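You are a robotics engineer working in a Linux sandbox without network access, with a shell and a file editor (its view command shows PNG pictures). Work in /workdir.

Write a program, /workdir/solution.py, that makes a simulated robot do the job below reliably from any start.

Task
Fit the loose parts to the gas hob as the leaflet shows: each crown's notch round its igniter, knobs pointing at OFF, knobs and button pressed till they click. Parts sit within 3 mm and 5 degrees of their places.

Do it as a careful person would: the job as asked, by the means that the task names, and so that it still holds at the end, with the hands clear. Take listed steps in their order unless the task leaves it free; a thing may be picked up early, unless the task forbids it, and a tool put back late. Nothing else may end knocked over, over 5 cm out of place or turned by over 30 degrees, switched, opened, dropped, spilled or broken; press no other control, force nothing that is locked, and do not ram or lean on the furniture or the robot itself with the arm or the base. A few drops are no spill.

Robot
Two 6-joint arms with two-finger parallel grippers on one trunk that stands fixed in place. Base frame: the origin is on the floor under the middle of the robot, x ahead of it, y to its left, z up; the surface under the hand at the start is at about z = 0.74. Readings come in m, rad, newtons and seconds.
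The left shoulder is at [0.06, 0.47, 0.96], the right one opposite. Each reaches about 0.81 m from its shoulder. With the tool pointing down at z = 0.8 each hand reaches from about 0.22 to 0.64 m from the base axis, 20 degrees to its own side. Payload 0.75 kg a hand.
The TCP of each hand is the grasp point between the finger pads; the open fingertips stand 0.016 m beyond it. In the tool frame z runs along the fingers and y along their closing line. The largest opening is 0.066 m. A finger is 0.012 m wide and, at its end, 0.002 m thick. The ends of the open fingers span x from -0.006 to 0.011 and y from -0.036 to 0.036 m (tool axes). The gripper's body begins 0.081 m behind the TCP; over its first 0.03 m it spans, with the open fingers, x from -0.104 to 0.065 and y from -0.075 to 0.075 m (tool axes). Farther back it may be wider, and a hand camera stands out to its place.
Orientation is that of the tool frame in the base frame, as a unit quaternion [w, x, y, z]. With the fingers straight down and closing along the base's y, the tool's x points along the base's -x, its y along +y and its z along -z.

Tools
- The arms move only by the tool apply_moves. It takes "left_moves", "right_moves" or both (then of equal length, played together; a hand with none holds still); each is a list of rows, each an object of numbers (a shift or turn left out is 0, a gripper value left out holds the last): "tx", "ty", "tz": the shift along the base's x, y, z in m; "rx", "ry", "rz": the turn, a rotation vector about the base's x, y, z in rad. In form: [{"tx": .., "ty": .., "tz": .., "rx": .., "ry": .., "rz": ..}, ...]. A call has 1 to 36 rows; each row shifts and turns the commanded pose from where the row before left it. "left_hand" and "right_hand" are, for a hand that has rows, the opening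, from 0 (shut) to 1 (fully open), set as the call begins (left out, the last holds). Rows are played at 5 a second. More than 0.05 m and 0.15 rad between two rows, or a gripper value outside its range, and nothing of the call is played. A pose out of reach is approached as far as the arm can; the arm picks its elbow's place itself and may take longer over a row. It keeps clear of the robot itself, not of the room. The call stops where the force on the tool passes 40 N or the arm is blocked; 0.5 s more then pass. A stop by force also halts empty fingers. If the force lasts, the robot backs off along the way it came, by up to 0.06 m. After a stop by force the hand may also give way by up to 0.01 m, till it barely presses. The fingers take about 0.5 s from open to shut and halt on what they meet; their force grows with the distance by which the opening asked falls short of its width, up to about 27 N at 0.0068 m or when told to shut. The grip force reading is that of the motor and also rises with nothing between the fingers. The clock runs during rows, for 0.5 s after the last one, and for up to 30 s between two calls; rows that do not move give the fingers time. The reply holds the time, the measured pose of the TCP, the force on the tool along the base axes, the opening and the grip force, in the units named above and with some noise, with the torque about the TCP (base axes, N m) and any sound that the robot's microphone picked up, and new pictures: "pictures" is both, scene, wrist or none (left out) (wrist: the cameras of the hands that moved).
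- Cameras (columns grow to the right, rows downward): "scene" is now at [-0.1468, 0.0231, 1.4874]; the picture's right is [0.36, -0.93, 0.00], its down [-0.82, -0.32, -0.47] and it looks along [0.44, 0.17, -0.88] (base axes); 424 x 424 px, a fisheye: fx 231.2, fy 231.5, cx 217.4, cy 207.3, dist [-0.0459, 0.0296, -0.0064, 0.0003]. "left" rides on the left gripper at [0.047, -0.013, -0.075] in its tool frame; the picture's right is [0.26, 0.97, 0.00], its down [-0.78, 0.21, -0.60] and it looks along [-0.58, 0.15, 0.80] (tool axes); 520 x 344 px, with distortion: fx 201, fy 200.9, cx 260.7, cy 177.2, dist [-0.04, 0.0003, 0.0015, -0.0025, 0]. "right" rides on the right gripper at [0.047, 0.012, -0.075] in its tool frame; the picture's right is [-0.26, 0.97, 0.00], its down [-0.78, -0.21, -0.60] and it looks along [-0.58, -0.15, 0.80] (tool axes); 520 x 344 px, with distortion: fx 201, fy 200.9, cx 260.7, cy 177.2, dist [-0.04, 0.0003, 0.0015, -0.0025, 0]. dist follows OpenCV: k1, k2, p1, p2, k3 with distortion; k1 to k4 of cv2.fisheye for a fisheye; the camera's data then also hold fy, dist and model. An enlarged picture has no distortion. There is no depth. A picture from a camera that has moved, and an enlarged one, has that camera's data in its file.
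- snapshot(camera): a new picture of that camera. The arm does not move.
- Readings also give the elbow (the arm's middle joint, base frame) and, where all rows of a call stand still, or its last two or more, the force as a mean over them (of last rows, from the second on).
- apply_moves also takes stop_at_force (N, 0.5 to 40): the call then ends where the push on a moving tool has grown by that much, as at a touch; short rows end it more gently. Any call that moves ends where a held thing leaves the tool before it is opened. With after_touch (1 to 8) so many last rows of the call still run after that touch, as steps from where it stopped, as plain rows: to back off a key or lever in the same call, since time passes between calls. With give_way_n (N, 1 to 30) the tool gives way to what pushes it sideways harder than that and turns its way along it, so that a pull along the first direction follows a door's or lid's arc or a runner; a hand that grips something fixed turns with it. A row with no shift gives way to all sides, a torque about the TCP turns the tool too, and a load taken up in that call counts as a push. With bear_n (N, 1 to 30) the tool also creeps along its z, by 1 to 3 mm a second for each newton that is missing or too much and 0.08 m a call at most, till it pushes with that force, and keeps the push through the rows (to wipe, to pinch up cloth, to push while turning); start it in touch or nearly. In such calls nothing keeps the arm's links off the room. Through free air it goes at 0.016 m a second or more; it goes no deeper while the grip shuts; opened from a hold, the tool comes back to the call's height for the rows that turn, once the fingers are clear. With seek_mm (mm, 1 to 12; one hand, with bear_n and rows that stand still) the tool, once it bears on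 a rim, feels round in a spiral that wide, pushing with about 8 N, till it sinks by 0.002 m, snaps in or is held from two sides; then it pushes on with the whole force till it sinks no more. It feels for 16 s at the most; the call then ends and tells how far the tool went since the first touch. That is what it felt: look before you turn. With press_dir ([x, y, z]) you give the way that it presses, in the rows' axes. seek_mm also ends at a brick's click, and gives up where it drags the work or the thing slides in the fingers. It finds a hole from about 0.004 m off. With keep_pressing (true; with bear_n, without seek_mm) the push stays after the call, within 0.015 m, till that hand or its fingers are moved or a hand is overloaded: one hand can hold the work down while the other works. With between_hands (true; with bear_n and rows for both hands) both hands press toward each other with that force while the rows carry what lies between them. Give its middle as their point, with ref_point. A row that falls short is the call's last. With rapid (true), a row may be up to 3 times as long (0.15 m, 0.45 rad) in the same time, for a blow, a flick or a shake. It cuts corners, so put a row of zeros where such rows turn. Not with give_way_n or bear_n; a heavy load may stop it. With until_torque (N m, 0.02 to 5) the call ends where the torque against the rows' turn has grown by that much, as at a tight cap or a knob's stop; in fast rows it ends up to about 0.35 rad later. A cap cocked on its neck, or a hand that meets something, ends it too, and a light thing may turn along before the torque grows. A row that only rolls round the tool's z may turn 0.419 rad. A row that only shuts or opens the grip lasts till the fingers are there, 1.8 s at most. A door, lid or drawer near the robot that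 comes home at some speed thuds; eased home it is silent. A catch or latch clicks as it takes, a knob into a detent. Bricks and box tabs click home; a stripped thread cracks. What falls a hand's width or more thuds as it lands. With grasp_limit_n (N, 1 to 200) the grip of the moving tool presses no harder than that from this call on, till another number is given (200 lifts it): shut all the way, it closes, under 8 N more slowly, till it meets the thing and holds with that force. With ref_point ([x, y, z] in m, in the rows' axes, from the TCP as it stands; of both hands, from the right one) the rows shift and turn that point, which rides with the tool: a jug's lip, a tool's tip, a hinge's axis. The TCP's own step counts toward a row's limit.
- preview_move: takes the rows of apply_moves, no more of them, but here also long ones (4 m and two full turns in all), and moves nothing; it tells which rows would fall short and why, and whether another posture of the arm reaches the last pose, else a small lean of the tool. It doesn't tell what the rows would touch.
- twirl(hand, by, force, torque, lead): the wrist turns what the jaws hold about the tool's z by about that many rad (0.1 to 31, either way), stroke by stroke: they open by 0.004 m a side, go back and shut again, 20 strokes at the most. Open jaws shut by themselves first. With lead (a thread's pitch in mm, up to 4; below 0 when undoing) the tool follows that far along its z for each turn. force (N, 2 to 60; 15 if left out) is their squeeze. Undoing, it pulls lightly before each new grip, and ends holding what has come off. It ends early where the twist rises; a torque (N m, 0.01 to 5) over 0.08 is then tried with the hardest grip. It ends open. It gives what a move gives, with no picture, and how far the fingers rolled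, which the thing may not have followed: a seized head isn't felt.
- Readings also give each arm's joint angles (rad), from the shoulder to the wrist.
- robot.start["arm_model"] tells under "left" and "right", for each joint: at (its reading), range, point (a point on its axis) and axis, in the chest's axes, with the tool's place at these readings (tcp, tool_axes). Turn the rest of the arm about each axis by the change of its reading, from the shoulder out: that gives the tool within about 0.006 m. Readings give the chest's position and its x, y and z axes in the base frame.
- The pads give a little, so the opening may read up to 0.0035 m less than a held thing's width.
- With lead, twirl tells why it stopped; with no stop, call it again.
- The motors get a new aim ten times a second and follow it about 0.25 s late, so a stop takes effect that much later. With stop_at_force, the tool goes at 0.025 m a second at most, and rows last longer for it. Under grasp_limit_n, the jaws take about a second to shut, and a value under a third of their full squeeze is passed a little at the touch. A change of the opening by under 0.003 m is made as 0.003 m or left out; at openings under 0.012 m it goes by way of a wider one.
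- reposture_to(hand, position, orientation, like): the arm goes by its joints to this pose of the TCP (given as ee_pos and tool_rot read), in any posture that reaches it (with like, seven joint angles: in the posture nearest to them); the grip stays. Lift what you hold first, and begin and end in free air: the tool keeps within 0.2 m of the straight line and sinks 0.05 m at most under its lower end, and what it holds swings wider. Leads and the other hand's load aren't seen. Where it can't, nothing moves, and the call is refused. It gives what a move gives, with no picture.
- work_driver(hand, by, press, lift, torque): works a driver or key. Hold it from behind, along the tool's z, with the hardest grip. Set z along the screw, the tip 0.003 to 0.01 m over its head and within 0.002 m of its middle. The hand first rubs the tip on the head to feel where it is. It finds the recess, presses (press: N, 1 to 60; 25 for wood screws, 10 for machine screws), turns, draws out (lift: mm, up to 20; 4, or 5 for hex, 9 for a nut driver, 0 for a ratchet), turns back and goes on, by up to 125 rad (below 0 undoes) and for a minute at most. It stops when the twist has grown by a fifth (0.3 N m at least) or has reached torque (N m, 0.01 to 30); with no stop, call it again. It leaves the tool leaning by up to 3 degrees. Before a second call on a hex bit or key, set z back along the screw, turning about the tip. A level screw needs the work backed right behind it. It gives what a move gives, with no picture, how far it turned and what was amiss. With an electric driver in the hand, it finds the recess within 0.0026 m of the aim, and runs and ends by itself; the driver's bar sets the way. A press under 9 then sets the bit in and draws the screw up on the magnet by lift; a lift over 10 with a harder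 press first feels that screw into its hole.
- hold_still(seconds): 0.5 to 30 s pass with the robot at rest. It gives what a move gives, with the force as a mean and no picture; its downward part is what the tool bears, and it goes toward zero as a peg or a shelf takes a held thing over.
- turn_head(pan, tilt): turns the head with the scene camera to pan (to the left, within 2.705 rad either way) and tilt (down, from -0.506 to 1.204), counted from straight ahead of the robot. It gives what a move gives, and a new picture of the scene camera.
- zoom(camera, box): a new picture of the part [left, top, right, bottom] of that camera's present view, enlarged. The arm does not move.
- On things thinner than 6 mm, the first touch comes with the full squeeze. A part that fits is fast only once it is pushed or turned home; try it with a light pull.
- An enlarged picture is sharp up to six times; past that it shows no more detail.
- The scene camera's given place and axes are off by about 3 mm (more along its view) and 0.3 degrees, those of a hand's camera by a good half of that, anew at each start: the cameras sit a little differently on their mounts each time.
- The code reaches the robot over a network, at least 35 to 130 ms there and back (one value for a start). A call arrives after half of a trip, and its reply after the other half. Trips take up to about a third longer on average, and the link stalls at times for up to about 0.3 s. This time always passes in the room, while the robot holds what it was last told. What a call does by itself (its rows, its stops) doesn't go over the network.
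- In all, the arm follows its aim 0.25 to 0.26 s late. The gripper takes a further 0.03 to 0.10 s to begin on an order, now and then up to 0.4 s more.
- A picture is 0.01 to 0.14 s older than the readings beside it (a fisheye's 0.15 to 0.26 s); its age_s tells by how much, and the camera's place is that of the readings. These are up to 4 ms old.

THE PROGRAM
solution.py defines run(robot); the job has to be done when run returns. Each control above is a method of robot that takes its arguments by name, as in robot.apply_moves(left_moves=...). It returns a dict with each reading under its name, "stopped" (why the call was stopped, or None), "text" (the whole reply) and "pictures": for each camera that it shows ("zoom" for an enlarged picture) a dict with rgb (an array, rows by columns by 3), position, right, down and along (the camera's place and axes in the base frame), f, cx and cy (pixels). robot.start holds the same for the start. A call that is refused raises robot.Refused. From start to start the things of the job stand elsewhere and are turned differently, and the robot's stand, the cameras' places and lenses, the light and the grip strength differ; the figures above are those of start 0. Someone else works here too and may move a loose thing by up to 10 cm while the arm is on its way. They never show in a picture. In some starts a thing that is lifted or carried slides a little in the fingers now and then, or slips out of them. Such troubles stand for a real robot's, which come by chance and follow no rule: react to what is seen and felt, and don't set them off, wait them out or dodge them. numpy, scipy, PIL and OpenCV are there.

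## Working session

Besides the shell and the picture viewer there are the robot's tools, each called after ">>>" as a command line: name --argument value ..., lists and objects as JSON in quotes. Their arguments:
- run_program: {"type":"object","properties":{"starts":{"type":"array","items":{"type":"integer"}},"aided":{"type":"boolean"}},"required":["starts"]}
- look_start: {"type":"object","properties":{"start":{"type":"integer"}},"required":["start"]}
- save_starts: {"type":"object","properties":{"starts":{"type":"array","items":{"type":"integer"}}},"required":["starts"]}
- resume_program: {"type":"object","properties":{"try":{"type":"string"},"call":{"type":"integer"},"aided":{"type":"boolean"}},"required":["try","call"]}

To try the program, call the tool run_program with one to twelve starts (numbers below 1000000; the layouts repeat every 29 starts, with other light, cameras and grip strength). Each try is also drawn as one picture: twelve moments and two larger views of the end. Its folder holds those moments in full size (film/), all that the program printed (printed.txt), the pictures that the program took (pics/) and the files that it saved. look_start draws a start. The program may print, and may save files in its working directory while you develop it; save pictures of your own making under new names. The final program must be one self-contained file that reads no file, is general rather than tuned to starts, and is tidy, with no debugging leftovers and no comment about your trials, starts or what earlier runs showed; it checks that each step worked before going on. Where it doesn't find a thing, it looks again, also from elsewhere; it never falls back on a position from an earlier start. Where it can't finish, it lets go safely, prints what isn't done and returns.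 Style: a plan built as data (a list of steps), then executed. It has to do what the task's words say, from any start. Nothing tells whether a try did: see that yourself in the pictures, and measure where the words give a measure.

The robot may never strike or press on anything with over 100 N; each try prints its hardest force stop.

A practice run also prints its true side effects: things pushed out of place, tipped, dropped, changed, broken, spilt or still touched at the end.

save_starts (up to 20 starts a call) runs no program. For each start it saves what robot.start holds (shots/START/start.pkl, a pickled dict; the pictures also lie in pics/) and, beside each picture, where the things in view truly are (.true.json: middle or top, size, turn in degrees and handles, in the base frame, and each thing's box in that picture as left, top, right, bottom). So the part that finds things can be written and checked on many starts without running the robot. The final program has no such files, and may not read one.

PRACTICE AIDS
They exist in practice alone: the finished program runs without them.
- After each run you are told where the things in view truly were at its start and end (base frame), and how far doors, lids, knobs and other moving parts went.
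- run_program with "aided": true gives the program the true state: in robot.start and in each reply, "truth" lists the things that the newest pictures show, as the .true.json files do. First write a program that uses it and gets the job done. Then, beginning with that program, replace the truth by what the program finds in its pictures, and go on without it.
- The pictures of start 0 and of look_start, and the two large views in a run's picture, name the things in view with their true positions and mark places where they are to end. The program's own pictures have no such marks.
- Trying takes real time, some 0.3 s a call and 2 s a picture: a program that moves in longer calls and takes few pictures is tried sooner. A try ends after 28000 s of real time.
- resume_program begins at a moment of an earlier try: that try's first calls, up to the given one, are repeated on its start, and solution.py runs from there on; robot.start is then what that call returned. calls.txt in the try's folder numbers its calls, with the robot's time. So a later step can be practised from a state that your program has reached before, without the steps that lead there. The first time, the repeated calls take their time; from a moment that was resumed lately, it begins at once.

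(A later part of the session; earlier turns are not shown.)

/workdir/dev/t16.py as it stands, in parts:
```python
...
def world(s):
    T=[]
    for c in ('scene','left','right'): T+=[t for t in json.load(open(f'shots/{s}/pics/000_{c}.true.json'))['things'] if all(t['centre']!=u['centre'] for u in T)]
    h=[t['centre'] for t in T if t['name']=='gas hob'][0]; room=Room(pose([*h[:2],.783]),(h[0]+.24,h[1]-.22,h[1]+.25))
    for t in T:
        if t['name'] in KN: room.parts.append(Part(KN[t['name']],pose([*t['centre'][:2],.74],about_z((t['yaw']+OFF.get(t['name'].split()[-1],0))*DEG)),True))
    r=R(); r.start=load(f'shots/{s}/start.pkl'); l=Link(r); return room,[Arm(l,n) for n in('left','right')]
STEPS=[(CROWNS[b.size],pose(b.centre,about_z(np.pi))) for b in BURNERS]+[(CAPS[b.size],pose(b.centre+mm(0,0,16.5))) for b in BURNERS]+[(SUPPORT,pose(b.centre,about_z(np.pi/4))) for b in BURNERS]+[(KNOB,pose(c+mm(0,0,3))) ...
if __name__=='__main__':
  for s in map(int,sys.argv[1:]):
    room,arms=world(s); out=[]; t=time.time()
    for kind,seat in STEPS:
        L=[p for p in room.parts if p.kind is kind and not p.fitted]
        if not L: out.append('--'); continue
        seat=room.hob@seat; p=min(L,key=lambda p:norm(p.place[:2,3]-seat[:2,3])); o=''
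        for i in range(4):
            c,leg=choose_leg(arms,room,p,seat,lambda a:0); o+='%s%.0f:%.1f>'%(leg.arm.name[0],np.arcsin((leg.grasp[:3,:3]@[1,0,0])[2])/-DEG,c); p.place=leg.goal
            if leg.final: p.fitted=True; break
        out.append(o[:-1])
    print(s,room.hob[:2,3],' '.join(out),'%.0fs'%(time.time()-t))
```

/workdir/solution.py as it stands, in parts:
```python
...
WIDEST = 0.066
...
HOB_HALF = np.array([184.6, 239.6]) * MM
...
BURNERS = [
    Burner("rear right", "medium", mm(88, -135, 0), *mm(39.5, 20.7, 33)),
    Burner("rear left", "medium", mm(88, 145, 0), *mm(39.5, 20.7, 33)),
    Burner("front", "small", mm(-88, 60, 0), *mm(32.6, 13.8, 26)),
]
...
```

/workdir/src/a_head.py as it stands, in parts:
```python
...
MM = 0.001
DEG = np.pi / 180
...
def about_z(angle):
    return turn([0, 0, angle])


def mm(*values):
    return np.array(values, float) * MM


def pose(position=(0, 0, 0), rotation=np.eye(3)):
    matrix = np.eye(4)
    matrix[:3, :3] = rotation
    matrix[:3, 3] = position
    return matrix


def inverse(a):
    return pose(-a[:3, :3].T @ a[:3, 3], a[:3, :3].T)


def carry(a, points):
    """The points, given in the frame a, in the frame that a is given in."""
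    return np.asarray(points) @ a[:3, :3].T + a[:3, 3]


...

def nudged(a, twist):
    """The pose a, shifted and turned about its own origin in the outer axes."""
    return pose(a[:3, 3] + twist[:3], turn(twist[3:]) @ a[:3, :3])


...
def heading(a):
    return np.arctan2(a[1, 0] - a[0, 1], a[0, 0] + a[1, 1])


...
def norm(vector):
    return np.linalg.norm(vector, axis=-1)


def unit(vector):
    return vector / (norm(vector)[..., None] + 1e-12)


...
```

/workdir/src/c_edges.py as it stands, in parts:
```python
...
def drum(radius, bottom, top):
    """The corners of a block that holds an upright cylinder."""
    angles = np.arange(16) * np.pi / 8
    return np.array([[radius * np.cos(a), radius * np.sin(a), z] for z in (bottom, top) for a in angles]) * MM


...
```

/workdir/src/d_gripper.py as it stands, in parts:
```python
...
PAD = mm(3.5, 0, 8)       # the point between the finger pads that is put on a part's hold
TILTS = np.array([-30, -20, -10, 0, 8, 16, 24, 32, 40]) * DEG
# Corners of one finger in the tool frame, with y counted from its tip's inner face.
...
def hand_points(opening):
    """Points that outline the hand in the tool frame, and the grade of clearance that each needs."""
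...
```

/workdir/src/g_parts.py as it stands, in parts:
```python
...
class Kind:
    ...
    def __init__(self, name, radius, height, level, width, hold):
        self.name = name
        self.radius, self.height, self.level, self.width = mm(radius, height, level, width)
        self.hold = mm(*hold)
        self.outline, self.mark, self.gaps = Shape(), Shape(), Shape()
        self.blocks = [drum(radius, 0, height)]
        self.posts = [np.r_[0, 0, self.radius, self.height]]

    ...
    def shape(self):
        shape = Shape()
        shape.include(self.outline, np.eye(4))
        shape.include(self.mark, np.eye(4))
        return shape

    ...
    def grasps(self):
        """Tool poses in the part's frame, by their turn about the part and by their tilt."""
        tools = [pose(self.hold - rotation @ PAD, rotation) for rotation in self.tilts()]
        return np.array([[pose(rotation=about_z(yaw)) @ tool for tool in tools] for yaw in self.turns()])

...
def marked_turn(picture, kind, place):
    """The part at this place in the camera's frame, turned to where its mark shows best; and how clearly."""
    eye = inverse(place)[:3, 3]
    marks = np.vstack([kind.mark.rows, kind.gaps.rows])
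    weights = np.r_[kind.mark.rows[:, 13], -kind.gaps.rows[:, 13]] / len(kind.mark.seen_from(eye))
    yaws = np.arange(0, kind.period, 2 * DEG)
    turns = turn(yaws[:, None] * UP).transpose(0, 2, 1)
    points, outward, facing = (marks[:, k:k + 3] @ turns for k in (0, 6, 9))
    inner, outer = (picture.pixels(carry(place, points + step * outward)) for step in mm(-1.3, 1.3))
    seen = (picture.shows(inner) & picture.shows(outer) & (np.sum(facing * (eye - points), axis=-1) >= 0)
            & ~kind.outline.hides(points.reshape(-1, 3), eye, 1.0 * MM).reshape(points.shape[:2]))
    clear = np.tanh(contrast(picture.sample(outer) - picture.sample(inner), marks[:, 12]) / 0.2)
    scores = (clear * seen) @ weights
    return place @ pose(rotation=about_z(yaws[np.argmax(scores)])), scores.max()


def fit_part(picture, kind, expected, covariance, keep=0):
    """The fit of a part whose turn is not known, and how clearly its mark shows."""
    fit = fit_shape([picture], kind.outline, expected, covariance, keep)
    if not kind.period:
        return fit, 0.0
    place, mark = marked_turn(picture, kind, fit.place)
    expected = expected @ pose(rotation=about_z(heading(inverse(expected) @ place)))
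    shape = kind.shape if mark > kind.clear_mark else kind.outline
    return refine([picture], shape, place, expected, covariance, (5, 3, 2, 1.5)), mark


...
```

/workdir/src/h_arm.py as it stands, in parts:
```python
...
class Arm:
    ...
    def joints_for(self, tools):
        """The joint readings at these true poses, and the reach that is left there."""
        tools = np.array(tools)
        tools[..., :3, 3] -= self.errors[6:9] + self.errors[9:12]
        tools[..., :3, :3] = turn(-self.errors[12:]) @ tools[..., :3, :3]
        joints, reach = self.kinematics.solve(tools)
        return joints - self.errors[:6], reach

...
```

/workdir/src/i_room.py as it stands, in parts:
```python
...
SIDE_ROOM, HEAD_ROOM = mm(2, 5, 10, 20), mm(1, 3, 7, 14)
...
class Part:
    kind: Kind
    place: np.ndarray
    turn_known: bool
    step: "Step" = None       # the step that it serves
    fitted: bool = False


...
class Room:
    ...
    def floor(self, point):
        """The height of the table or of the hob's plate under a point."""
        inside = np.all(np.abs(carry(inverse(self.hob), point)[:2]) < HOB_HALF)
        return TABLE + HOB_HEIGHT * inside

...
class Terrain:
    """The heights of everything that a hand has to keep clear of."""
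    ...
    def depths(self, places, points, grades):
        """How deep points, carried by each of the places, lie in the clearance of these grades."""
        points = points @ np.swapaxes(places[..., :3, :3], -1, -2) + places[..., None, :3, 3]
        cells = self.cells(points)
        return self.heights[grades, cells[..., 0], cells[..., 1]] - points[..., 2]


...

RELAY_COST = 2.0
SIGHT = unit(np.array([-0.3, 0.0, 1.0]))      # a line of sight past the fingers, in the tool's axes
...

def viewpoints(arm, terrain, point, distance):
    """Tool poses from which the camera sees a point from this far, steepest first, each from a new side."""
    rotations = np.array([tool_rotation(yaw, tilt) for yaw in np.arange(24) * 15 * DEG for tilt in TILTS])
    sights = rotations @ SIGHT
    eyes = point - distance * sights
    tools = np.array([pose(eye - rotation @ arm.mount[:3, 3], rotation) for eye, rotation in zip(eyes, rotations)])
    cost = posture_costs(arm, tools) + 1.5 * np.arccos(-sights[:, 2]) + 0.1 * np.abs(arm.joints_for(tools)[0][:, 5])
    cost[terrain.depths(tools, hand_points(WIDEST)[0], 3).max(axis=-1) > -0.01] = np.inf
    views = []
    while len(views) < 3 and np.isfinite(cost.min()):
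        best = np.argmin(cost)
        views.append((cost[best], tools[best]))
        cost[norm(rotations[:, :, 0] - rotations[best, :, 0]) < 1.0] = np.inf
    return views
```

View /workdir/runs/005_start0/pics/003_zoom.png

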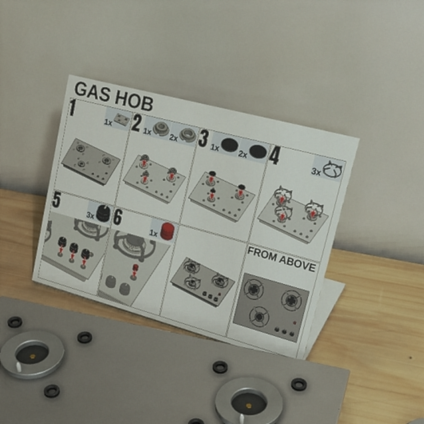

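```bash
cd /workdir && python3 - <<'EOF'
import re
p='src/i_room.py'; s=open(p).read()
s=s.replace('''    step: "Step" = None       # the step that it serves
    fitted: bool = False
''','''    step: "Step" = None       # the step that it has been fitted for
    failures: list = field(default_factory=list)      # arms and tool rotations that didn't get it
''')
s=s.replace('''        inside = np.all(np.abs(carry(inverse(self.hob), point)[:2]) < HOB_HALF)
''','''        inside = np.all(np.abs(carry(inverse(self.hob), point)[..., :2]) < HOB_HALF, axis=-1)
''')
a=s.index('RELAY_COST = 2.0'); b=s.index('def viewpoints')
s=s[:a]+'''RELAY_COST = 1.5
SIGHT = unit(np.array([-0.3, 0.0, 1.0]))      # a line of sight past the fingers, in the tool's axes


@dataclass
class Leg:
    """One pick and place: the arm, its grasp in the part's frame, and where the part goes."""
    arm: Arm
    part: Part
    grasp: np.ndarray
    goal: np.ndarray
    final: bool
    cost: float


def posture_costs(arm, tools):
    """How awkward these tool poses are for an arm; infinite where it can't take them."""
    joints, reach = arm.joints_for(tools.reshape(-1, 4, 4))
    limits = arm.kinematics.limits
    spare = np.minimum(joints - limits[:, 0], limits[:, 1] - joints).min(axis=1)
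    spare = np.minimum(spare, joints[:, 4] - 0.15)
    cost = 2 * np.exp(-np.maximum(reach, 0) / 0.015) + np.exp(-np.maximum(spare, 0) / 0.2)
    cost += 0.1 * joints[:, 3] ** 2 + 0.02 * joints[:, 5] ** 2
    return np.where((reach > 0.004) & (spare > 0.12), cost, np.inf).reshape(tools.shape[:-2])


def grasp_costs(arm, kind, place, terrain, opening):
    """The cost of each of a kind's grasps on a part at this place."""
    tools = place @ kind.grasps
    raised = tools.copy()
    raised[..., 2, 3] += 0.035
    cost = np.maximum(posture_costs(arm, tools), posture_costs(arm, raised) - 0.5)
    cost += 2 * (1 - tools[..., 2, 2] ** 2)
    within = np.isfinite(cost)
    points, grades = hand_points(opening)
    tight = terrain.depths(tools[within], points, grades).max(axis=-1)
    crowded = np.clip(terrain.depths(tools[within], points, grades + 1) / 0.01, 0, 1).sum(axis=-1)
    cost[within] += np.where(tight > 0, 6 + tight / MM, 0) + 0.06 * crowded
    return cost


def relay_spots(arms, room, kind, terrain):
    """Free places on the table or on the plate that lie as near to both arms as can be."""
    x, y = np.meshgrid(room.hob[0, 3] + np.arange(-0.18, 0.12, 0.02), np.arange(-0.3, 0.6, 0.02))
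    spots = np.c_[x.ravel(), y.ravel(), np.zeros(x.size)]
    spots[:, 2] = room.floor(spots)
    footprint = np.vstack([drum(radius, 0, 0) for radius in np.linspace(0, kind.radius / MM + 4, 5)])
    places = np.array([pose(spot) for spot in spots])
    free = terrain.depths(places, footprint, 2).max(axis=-1) < HEAD_ROOM[2] + 2 * MM
    free &= np.all(room.floor(spots[:, None] + 1.3 * footprint) == spots[:, 2:], axis=1)
    farther = np.max([norm(spots - arm.kinematics.shoulder) for arm in arms], axis=0)
    return places[[k for k in np.argsort(farther) if free[k]][:40]]


def choose_leg(arms, room, part, seat):
    """The cheapest way to the seat, direct or by way of a free spot; gives its first leg."""
    kind, terrain = part.kind, Terrain(room, without=part)
    turns, any_turn = kind.turns(), kind.period < 2 * np.pi
    picks, seats, legs = {}, {}, []
    for arm in arms:
        picks[arm] = grasp_costs(arm, kind, part.place, terrain, kind.approach)
        for rotation in [rotation for other, rotation in part.failures if other is arm]:
            picks[arm] += np.exp(2 * (np.sum((part.place @ kind.grasps)[..., :3, :3] * rotation, axis=(2, 3)) - 3))
        cost = 2 * grasp_costs(arm, kind, seat, terrain, kind.release)
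        seats[arm] = np.broadcast_to(cost.min(axis=0), cost.shape) if any_turn else cost
        total = picks[arm] + seats[arm]
        k, tilt = np.unravel_index(np.argmin(total), total.shape)
        goal = turned(seat, turns[np.argmin(cost[:, tilt])] - turns[k] if any_turn else 0.0)
        legs.append(Leg(arm, part, kind.grasps[k, tilt], goal, True, total[k, tilt]))
    if min(leg.cost for leg in legs) > RELAY_COST + 0.5:
        sums = (np.arange(len(turns))[:, None] + np.arange(len(turns))) % len(turns)
        for place in relay_spots(arms, room, kind, terrain):
            there = {arm: grasp_costs(arm, kind, place, terrain, kind.approach)[sums] for arm in arms}
            onward = np.min([(there[arm] + seats[arm]).min(axis=(1, 2)) for arm in arms], axis=0)
            for arm in arms:
                total = there[arm] + picks[arm] + onward[:, None, None] + RELAY_COST
                i, k, tilt = np.unravel_index(np.argmin(total), total.shape)
                legs.append(Leg(arm, part, kind.grasps[k, tilt], turned(place, turns[i]), False, total[i, k, tilt]))
    return min(legs, key=lambda leg: leg.cost)


'''+s[b:]
open(p,'w').write(s)
p='src/a_head.py'; s=open(p).read()
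s=s.replace('''def nudged(a''','''def turned(a, angle):
    """The pose a, turned about its own z."""
    return a @ pose(rotation=about_z(angle))


def nudged(a''')
open(p,'w').write(s)
p='src/g_parts.py'; s=open(p).read()
s=s.replace('''        self.hold = mm(*hold)
''','''        self.approach, self.release = np.minimum(self.width + mm(20, 12), WIDEST)
        self.hold = mm(*hold)
''')
s=s.replace("yaws = np.arange(0, kind.period, 2 * DEG)","yaws = np.arange(-kind.period / 2, kind.period / 2, 2 * DEG)")
s=s.replace("return place @ pose(rotation=about_z(yaws[np.argmax(scores)])), scores.max()","return turned(place, yaws[np.argmax(scores)]), scores.max()")
s=s.replace("expected = expected @ pose(rotation=about_z(heading(inverse(expected) @ place)))","expected = turned(expected, heading(inverse(expected) @ place))")
open(p,'w').write(s)
p='dev/t16.py'; s=open(p).read()
a=s.index("if __name__")
s=s[:a]+'''if __name__=='__main__':
  for s in map(int,sys.argv[1:]):
    room,arms=world(s); out=[]; t=time.time()
    for kind,seat in STEPS:
        seat=room.hob@seat; o=''
        for i in range(4):
            L=[p for p in room.parts if p.kind is kind and not p.step]
            if not L: o='---'; break
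            leg=min((choose_leg(arms,room,p,seat) for p in L),key=lambda l:l.cost); p=leg.part
            o+='%s%.0f:%.1f%s>'%(leg.arm.name[0],np.arcsin((leg.grasp[:3,:3]@[1,0,0])[2])/-DEG+0.01,leg.cost,'P' if not leg.final and leg.goal[2,3]>.76 else ''); p.place=leg.goal
            if leg.final: p.step=True; break
        out.append(o[:-1])
    print(s,room.hob[:2,3],' '.join(out),'%.0fs'%(time.time()-t),flush=True)
'''
s=s.replace("for b in BURNERS]","for b in BURNERS[::-1]]")
open(p,'w').write(s)
EOF
(python3 dev/t16.py $(seq 0 14) > /tmp/a.txt &  python3 dev/t16.py $(seq 15 28) > /tmp/b.txt; wait); cat /tmp/a.txt /tmp/b.txt
```

```text
0 [0.44 0.3 ] l16:1.5 l0:0.3 r24:3.7>l8:0.5 r0:2.0>l0:0.3 r0:2.1>l0:0.3 r16:3.3>l8:0.6 l0:0.1 l0:0.1 l8:0.3 r24:1.6 r0:2.0>l0:0.2 r0:2.0>l0:0.3 r8:2.1>l0:0.3 8s
1 [0.44 0.25] r8:2.7>l-10:0.8 l16:1.1 r16:3.1>l16:0.9 r24:2.9P>l0:0.2 r0:2.1>l8:0.5 r8:2.9>l16:1.0 l0:0.1 l0:0.1 l8:0.5 r8:0.8 r-20:1.9 r0:2.3>l0:0.5 r16:1.4 6s
2 [0.44 0.4 ] l0:0.6 l0:0.2 l-10:1.3 r0:2.0>l0:0.3 r16:2.8>l0:0.2 l-30:inf l0:0.1 l8:0.4 l8:0.5 l-20:1.4 r0:2.0>l0:0.3 r0:2.1>l0:0.3 r0:2.0>l0:0.2 8s
3 [0.44 0.4 ] l8:0.9 l0:0.2 l24:2.0 l0:0.6 l16:1.0 r24:3.3>l0:0.3 l0:0.1 l16:0.9 l16:0.9 l-20:1.8 r8:2.0>l0:0.3 r16:2.8>l0:0.3 r8:2.1>l0:0.2 7s
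4 [0.49 0.15] r16:2.6P>l8:0.4 r16:2.7P>l8:0.5 l-30:inf r-10:2.7P>l0:0.3 r8:2.8P>l8:0.8 r40:4.6 l0:0.1 l8:0.3 l32:2.5 r0:0.3 r8:0.5 r16:1.4 r8:0.8 5s
5 [0.44 0.4 ] l0:0.6 l0:0.2 l24:2.2 r0:2.1>l0:0.3 l16:1.0 r16:2.8>l0:0.3 l0:0.1 l0:0.3 l16:1.0 r0:2.0>l0:0.2 r8:2.1>l0:0.3 r0:2.2>l0:0.3 l0:0.4 10s
6 [0.39 0.4 ] l0:0.5 l0:0.2 l40:187.0>l0:0.2 r16:2.5>l0:0.3 l-20:1.5 r24:3.0>l0:0.2 l0:0.2 l0:0.2 l0:0.2 l0:0.5 r0:2.1>l0:0.3 l32:3.6 r8:2.1>l0:0.2 9s
7 [0.49 0.25] l24:2.6 l16:1.5 r32:5.0>l24:1.6 r0:2.3>l8:0.6 r0:2.3>l8:0.6 r0:3.5>l24:1.8 l0:0.1 l0:0.2 -- r16:1.0 r0:2.1>l8:0.5 r0:2.3>l8:0.5 r24:2.0 7s
8 [0.49 0.3 ] l-20:1.8 l-10:1.9 r32:4.6>l16:1.1 r0:2.1>l0:0.3 r8:2.4>l0:0.5 r24:4.2>l16:1.1 l0:0.1 l8:0.4 l16:1.6 r24:1.9 r8:2.0>l0:0.2 r16:2.5>l0:0.3 l24:1.9 8s
9 [0.44 0.35] l8:0.8 l0:0.2 l24:2.0 r8:2.3>l0:0.2 r0:2.2>l0:0.3 r8:2.4>l0:0.4 l0:0.1 l0:0.2 l8:0.4 l0:0.5 l-10:0.6 r0:2.0>l0:0.3 r32:3.7>l0:0.2 7s
10 [0.44 0.25] r24:2.8P>l0:0.2 l16:1.0 r24:3.6>l16:1.0 r16:2.8P>l0:0.2 r0:2.1>l8:0.5 r32:4.4P>l16:0.9 l0:0.1 l0:0.3 l16:1.6 r8:0.8 r24:1.7 r0:2.2>l0:0.5 r16:1.4 6s
11 [0.44 0.4 ] l8:0.7 l0:0.2 l32:3.0 r8:2.4>l0:0.3 r0:2.0>l0:0.2 r24:3.1>l0:0.3 l0:0.2 l8:0.7 l-30:inf l8:0.8 r0:2.1>l0:0.3 r8:2.3>l0:0.3 -- 9s
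12 [0.44 0.4 ] l-10:0.6 l0:0.2 l24:3.3>l0:0.3 l0:0.5 r0:2.2>l0:0.3 r32:3.8>l0:0.3 l0:0.1 l8:0.4 l-20:2.0 l-20:1.3 r0:2.0>l0:0.3 r16:2.5>l0:0.4 r0:2.0>l0:0.2 10s
13 [0.49 0.3 ] l16:1.6 l8:0.5 r32:4.3>l16:1.0 r0:2.1>l0:0.3 r0:2.2>l0:0.5 l-30:inf l0:0.1 l0:0.3 l8:0.6 r24:2.0 r0:2.1>l0:0.3 r0:2.1>l0:0.3 r8:2.3>l8:0.4 8s
14 [0.44 0.3 ] r16:2.7>l-10:0.6 l0:0.3 r40:4.5>l8:0.5 r8:2.2>l0:0.2 r0:2.0>l0:0.3 r32:4.3>l8:0.6 l0:0.1 l0:0.2 l16:0.8 r24:1.6 r0:2.0>l0:0.2 r0:2.0>l0:0.3 r0:2.1>l0:0.3 9s
15 [0.49 0.25] r8:3.2>l16:1.2 l16:1.9 r24:4.7>l24:1.6 r8:2.8>l8:0.6 r0:2.4>l8:0.6 r40:6.0P>l24:1.7 l0:0.1 l8:0.4 l24:1.6 r16:1.1 r0:2.2>l8:0.5 r16:2.8>l8:0.5 r24:2.0 7s
16 [0.44 0.35] r16:2.8>l0:0.3 l0:0.2 l32:3.2 l-10:0.6 l24:2.1 r8:2.5>l0:0.4 l0:0.1 l8:0.6 l8:0.7 l-20:1.3 r0:2.0>l0:0.3 r8:2.1>l0:0.3 r0:2.0>l0:0.2 9s
17 [0.39 0.35] l8:1.0 l0:0.4 l32:3.3 r0:2.1>l0:0.3 r8:2.2>l0:0.2 r24:3.0>l0:0.2 l0:0.2 l0:0.2 l8:0.4 l24:1.9 r0:2.0>l0:0.3 r0:2.1>l0:0.4 l8:0.6 9s
18 [0.44 0.4 ] l-10:0.6 l0:0.3 l40:17.0>l0:0.3 r16:2.6>l0:0.3 l8:0.6 r0:2.2>l0:0.4 l0:0.2 l8:0.5 l24:1.8 l-10:0.7 r0:2.0>l0:0.3 r0:2.1>l0:0.3 r24:2.8>l0:0.1 9s
19 [0.44 0.3 ] l16:1.4 l8:0.4 r16:3.2>l8:0.6 r0:2.1>l0:0.3 r0:2.1>l0:0.3 r8:2.5>l8:0.6 l0:0.1 l0:0.2 l8:0.6 r16:1.6 r0:1.9>l0:0.2 r0:2.1>l0:0.3 l-30:inf 8s
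20 [0.49 0.25] l24:2.7 l16:1.2 r32:4.8>l24:1.6 r0:2.2>l8:0.6 r8:2.5>l8:0.6 r8:3.6>l24:1.8 l0:0.1 l8:0.4 l16:1.0 r16:1.1 r0:2.1>l8:0.5 r0:2.3>l8:0.6 r24:2.4 7s
21 [0.44 0.35] l16:2.0 l0:0.2 l32:3.3 r8:2.2>l0:0.2 l16:1.2 l-30:inf l0:0.1 l0:0.3 l40:3.8 r0:1.9>l0:0.2 r0:2.0>l0:0.3 r0:2.1>l0:0.3 r8:2.0>l0:0.2 11s
22 [0.49 0.25] r16:3.4>l16:1.2 l16:1.7 r32:4.9>l24:1.6 r8:2.4>l8:0.6 r0:2.3>l8:0.6 r24:4.8>l24:1.8 l0:0.1 l0:0.2 l16:1.2 r16:1.1 r0:2.2>l8:0.5 r0:2.4>l8:0.5 r24:2.0 7s
23 [0.44 0.2 ] r16:2.4P>l0:0.2 r16:2.4P>l0:0.2 r24:4.3P>l16:1.3 r8:2.3P>l0:0.2 r16:2.6P>l0:0.2 r0:3.5>l16:1.9 l0:0.1 l0:0.1 l16:0.9 r0:0.4 r8:0.9 r24:1.9 r8:0.7 7s
24 [0.49 0.25] l24:2.5 l24:1.7 r24:4.6>l24:1.6 r8:2.4>l8:0.6 r8:2.5>l8:0.6 l-30:inf l0:0.1 l0:0.2 l16:1.1 r16:1.1 r0:2.2>l8:0.5 r0:2.3>l8:0.6 r24:2.0 7s
25 [0.44 0.35] l8:0.7 l0:0.2 l16:1.6 r0:2.1>l0:0.3 l24:1.8 r16:2.9>l0:0.4 l0:0.1 l0:0.2 l16:1.0 l-10:0.7 r0:2.0>l0:0.3 r8:2.1>l0:0.3 r0:2.0>l0:0.2 7s
26 [0.44 0.3 ] l8:1.0 l8:0.3 r32:4.3>l8:0.6 r24:3.5>l0:0.2 r8:2.2>l0:0.3 r16:3.4>l8:0.6 l0:0.1 l0:0.1 l8:0.3 r24:1.6 r0:1.9>l0:0.2 r0:2.0>l0:0.3 r0:2.0>l0:0.3 9s
27 [0.44 0.3 ] l-10:0.7 l0:0.3 l32:3.4 r0:2.0>l0:0.3 r0:2.2>l0:0.3 r16:2.9>l8:0.6 l0:0.1 l0:0.1 l8:0.6 r24:1.6 r0:2.0>l0:0.2 r0:2.1>l0:0.3 r32:3.0 9s
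28 [0.44 0.3 ] l16:1.4 l8:0.4 r40:4.7>l8:0.7 r0:2.0>l0:0.3 r0:2.1>l0:0.3 r0:2.4>l8:0.6 l0:0.1 l0:0.3 l-30:2.7 r16:1.6 r0:2.0>l0:0.3 r0:2.1>l0:0.3 r32:3.0 9s
```

```bash
cd /workdir && cat > dev/t17.py <<'EOF'
import sys; sys.argv=sys.argv[:1]
__name__='x'
exec(open('dev/t16.py').read())
for s in range(29):
    room,arms=world(s)
    for p in room.parts:
        d=[norm(p.place[:2,3]-a.kinematics.shoulder[:2]) for a in arms]
        T=Terrain(room,without=p); c=[grasp_costs(a,p.kind,p.place,T,p.kind.approach) for a in arms]
        if min(x.min() for x in c)>3: print(s,p.kind.name,p.place[:2,3],(p.place[:2,3]-room.hob[:2,3]).round(3),np.round(d,3),[round(x.min(),1) for x in c],[np.isfinite(x).sum() for x in c])
for s in (2,4,13):
    room,arms=world(s); print(s,[(p.kind.name,*p.place[:2,3].round(2).tolist()) for p in room.parts])
    room.parts=[]; T=Terrain(room)
    for kind,seat in STEPS[:6]: print(kind.name,[np.round(grasp_costs(a,kind,room.hob@seat,T,kind.release).min(),1) for a in arms])
EOF
python3 dev/t17.py
```

```text
Traceback (most recent call last):
  File "/workdir/dev/t17.py", line 3, in <module>
    exec(open('dev/t16.py').read())
    ~~~~^^^^^^^^^^^^^^^^^^^^^^^^^^^
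  File "<string>", line 1, in <module>
  File "<string>", line 2, in <module>
  File "/workdir/src/i_room.py", line 9, in <module>
    @dataclass(eq=False)
     ~~~~~~~~~^^^^^^^^^^
AttributeError: 'NoneType' object has no attribute '__dict__'. Did you mean: '__dir__'?
```

```bash
cd /workdir && sed -i 's/step: "Step" = None       #/step: object = None       #/' src/i_room.py && python3 dev/t17.py
```

```text
2 medium cap [ 0.682 -0.108] [ 0.242 -0.508] [0.849 0.72 ] [np.float64(inf), np.float64(inf)] [np.int64(0), np.int64(0)]
4 medium crown [ 0.697 -0.176] [ 0.207 -0.326] [0.907 0.702] [np.float64(inf), np.float64(inf)] [np.int64(0), np.int64(0)]
6 medium crown [0.67  0.136] [ 0.28  -0.264] [0.695 0.86 ] [np.float64(184.2), np.float64(inf)] [np.int64(2), np.int64(0)]
11 pan support [0.684 0.854] [0.244 0.454] [0.733 1.464] [np.float64(inf), np.float64(inf)] [np.int64(0), np.int64(0)]
13 medium cap [ 0.684 -0.155] [ 0.194 -0.455] [0.883 0.699] [np.float64(inf), np.float64(inf)] [np.int64(0), np.int64(0)]
18 medium crown [0.628 0.075] [ 0.188 -0.325] [0.692 0.787] [np.float64(14.1), np.float64(inf)] [np.int64(2), np.int64(0)]
19 spark button [ 0.617 -0.047] [ 0.177 -0.347] [0.76  0.699] [np.float64(inf), np.float64(inf)] [np.int64(0), np.int64(0)]
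21 medium cap [ 0.678 -0.142] [ 0.238 -0.492] [0.87 0.7 ] [np.float64(inf), np.float64(inf)] [np.int64(0), np.int64(0)]
24 medium cap [ 0.687 -0.148] [ 0.197 -0.398] [0.88  0.705] [np.float64(inf), np.float64(inf)] [np.int64(0), np.int64(0)]
2 [('medium crown', 0.52, 0.07), ('medium cap', 0.68, -0.11), ('pan support', 0.34, 0.77), ('medium crown', 0.31, 0.05), ('medium cap', 0.54, -0.08), ('pan support', 0.58, 0.76), ('small crown', 0.41, 0.03), ('small cap', 0.42, -0.16), ('pan support', 0.42, 0.95), ('knob', 0.28, -0.12), ('knob', 0.42, -0.23), ('knob', 0.39, -0.07), ('spark button', 0.29, -0.21)]
small crown [np.float64(0.1), np.float64(inf)]
medium crown [np.float64(0.0), np.float64(inf)]
medium crown [np.float64(0.1), np.float64(inf)]
small cap [np.float64(0.1), np.float64(inf)]
medium cap [np.float64(0.0), np.float64(inf)]
medium cap [np.float64(0.1), np.float64(inf)]
4 [('medium crown', 0.7, -0.18), ('medium cap', 0.56, -0.31), ('pan support', 0.39, 0.5), ('medium crown', 0.46, -0.19), ('medium cap', 0.7, -0.3), ('pan support', 0.61, 0.5), ('small crown', 0.56, -0.16), ('small cap', 0.39, -0.46), ('pan support', 0.57, 0.71), ('knob', 0.36, -0.33), ('knob', 0.37, -0.19), ('knob', 0.47, -0.3), ('spark button', 0.63, -0.4)]
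small crown [np.float64(0.0), np.float64(inf)]
medium crown [np.float64(0.1), np.float64(inf)]
medium crown [np.float64(1.3), np.float64(1.7)]
small cap [np.float64(0.0), np.float64(inf)]
medium cap [np.float64(0.1), np.float64(inf)]
medium cap [np.float64(1.2), np.float64(1.6)]
13 [('medium crown', 0.56, -0.02), ('medium cap', 0.68, -0.16), ('pan support', 0.38, 0.66), ('medium crown', 0.35, -0.02), ('medium cap', 0.45, -0.32), ('pan support', 0.57, 0.64), ('small crown', 0.47, -0.01), ('small cap', 0.36, -0.13), ('pan support', 0.44, 0.85), ('knob', 0.31, -0.2), ('knob', 0.43, -0.21), ('knob', 0.51, -0.18), ('spark button', 0.48, -0.12)]
small crown [np.float64(0.0), np.float64(inf)]
medium crown [np.float64(0.1), np.float64(inf)]
medium crown [np.float64(0.4), np.float64(inf)]
small cap [np.float64(0.0), np.float64(inf)]
medium cap [np.float64(0.1), np.float64(inf)]
medium cap [np.float64(0.4), np.float64(inf)]
```

```bash
cd /workdir && python3 - <<'EOF'
p='src/d_gripper.py'; s=open(p).read()
s=s.replace("24, 32, 40])","24, 32, 40, 47])")
open(p,'w').write(s)
p='src/i_room.py'; s=open(p).read()
s=s.replace('''    spare = np.minimum(joints - limits[:, 0], limits[:, 1] - joints).min(axis=1)
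''','''    spare = (np.minimum(joints - limits[:, 0], limits[:, 1] - joints) + SAG_MARGIN).min(axis=1)
''')
s=s.replace('''RELAY_COST = 1.5
''','''RELAY_COST = 1.5
SAG_MARGIN = np.array([0, 0.1, 0, 0, 0, 0])   # the arm's weight takes the shoulder right up to its limit
''')
open(p,'w').write(s)
EOF
python3 dev/t17.py | grep -v "^[0-9]* \[" | head -8; python3 dev/t16.py 2 4 11 13 19 21 24
```

```text
6 medium crown [0.67  0.136] [ 0.28  -0.264] [0.695 0.86 ] [np.float64(134.9), np.float64(inf)] [np.int64(11), np.int64(0)]
11 pan support [0.684 0.854] [0.244 0.454] [0.733 1.464] [np.float64(inf), np.float64(inf)] [np.int64(0), np.int64(0)]
small crown [np.float64(0.1), np.float64(inf)]
medium crown [np.float64(0.0), np.float64(inf)]
medium crown [np.float64(0.1), np.float64(inf)]
small cap [np.float64(0.1), np.float64(inf)]
medium cap [np.float64(0.0), np.float64(inf)]
medium cap [np.float64(0.1), np.float64(inf)]
2 [0.44 0.4 ] l0:0.4 l0:0.1 l-10:1.0 r0:1.9>l0:0.2 r16:2.6>l0:0.1 r47:5.1>l0:0.2 l0:0.1 l8:0.3 l8:0.4 l-20:1.3 r0:1.9>l0:0.2 r0:1.9>l0:0.3 r0:1.9>l0:0.2 9s
4 [0.49 0.15] r16:2.4P>l8:0.4 r16:2.4P>l8:0.4 r40:7.4P>l32:3.4 r-10:2.5P>l0:0.2 r8:2.5P>l8:0.6 r40:4.1 l0:0.1 l0:0.2 l32:2.3 r0:0.2 r8:0.5 r16:1.3 r8:0.6 7s
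11 [0.44 0.4 ] l8:0.6 l0:0.1 l24:2.4 r8:2.1>l0:0.2 r0:1.9>l0:0.2 r24:2.9>l0:0.2 l0:0.1 l8:0.6 l-30:inf l8:0.6 r0:2.0>l0:0.2 r8:2.1>l0:0.3 -- 11s
13 [0.49 0.3 ] l16:1.4 l8:0.3 r32:4.0>l16:0.8 r0:1.9>l0:0.2 r0:2.0>l0:0.3 r40:5.1>l16:0.9 l0:0.1 l0:0.2 l8:0.5 r24:1.8 r0:1.9>l0:0.2 r0:1.9>l0:0.2 r8:2.0>l8:0.3 8s
19 [0.44 0.3 ] l8:1.2 l8:0.3 r16:2.8>l8:0.4 r0:1.9>l0:0.2 r0:1.9>l0:0.2 r0:2.3>l8:0.5 l0:0.1 l0:0.1 l8:0.5 r16:1.3 r0:1.8>l0:0.2 r0:1.9>l0:0.2 r40:3.6 10s
21 [0.44 0.35] l16:1.8 l0:0.1 l24:2.3 r8:2.1>l0:0.2 l16:1.0 r40:4.4>l0:0.3 l0:0.1 l0:0.2 l-30:3.3 r0:1.8>l0:0.2 r0:1.9>l0:0.2 r0:2.0>l0:0.3 r0:1.8>l0:0.1 14s
24 [0.49 0.25] l16:2.3 l24:1.6 r24:4.3>l24:1.4 r0:2.2>l8:0.5 r0:2.2>l8:0.5 r40:5.8P>l24:1.5 l0:0.1 l0:0.2 l16:0.9 r16:0.9 r0:2.1>l8:0.4 r0:2.1>l8:0.5 r24:1.7 7s
```

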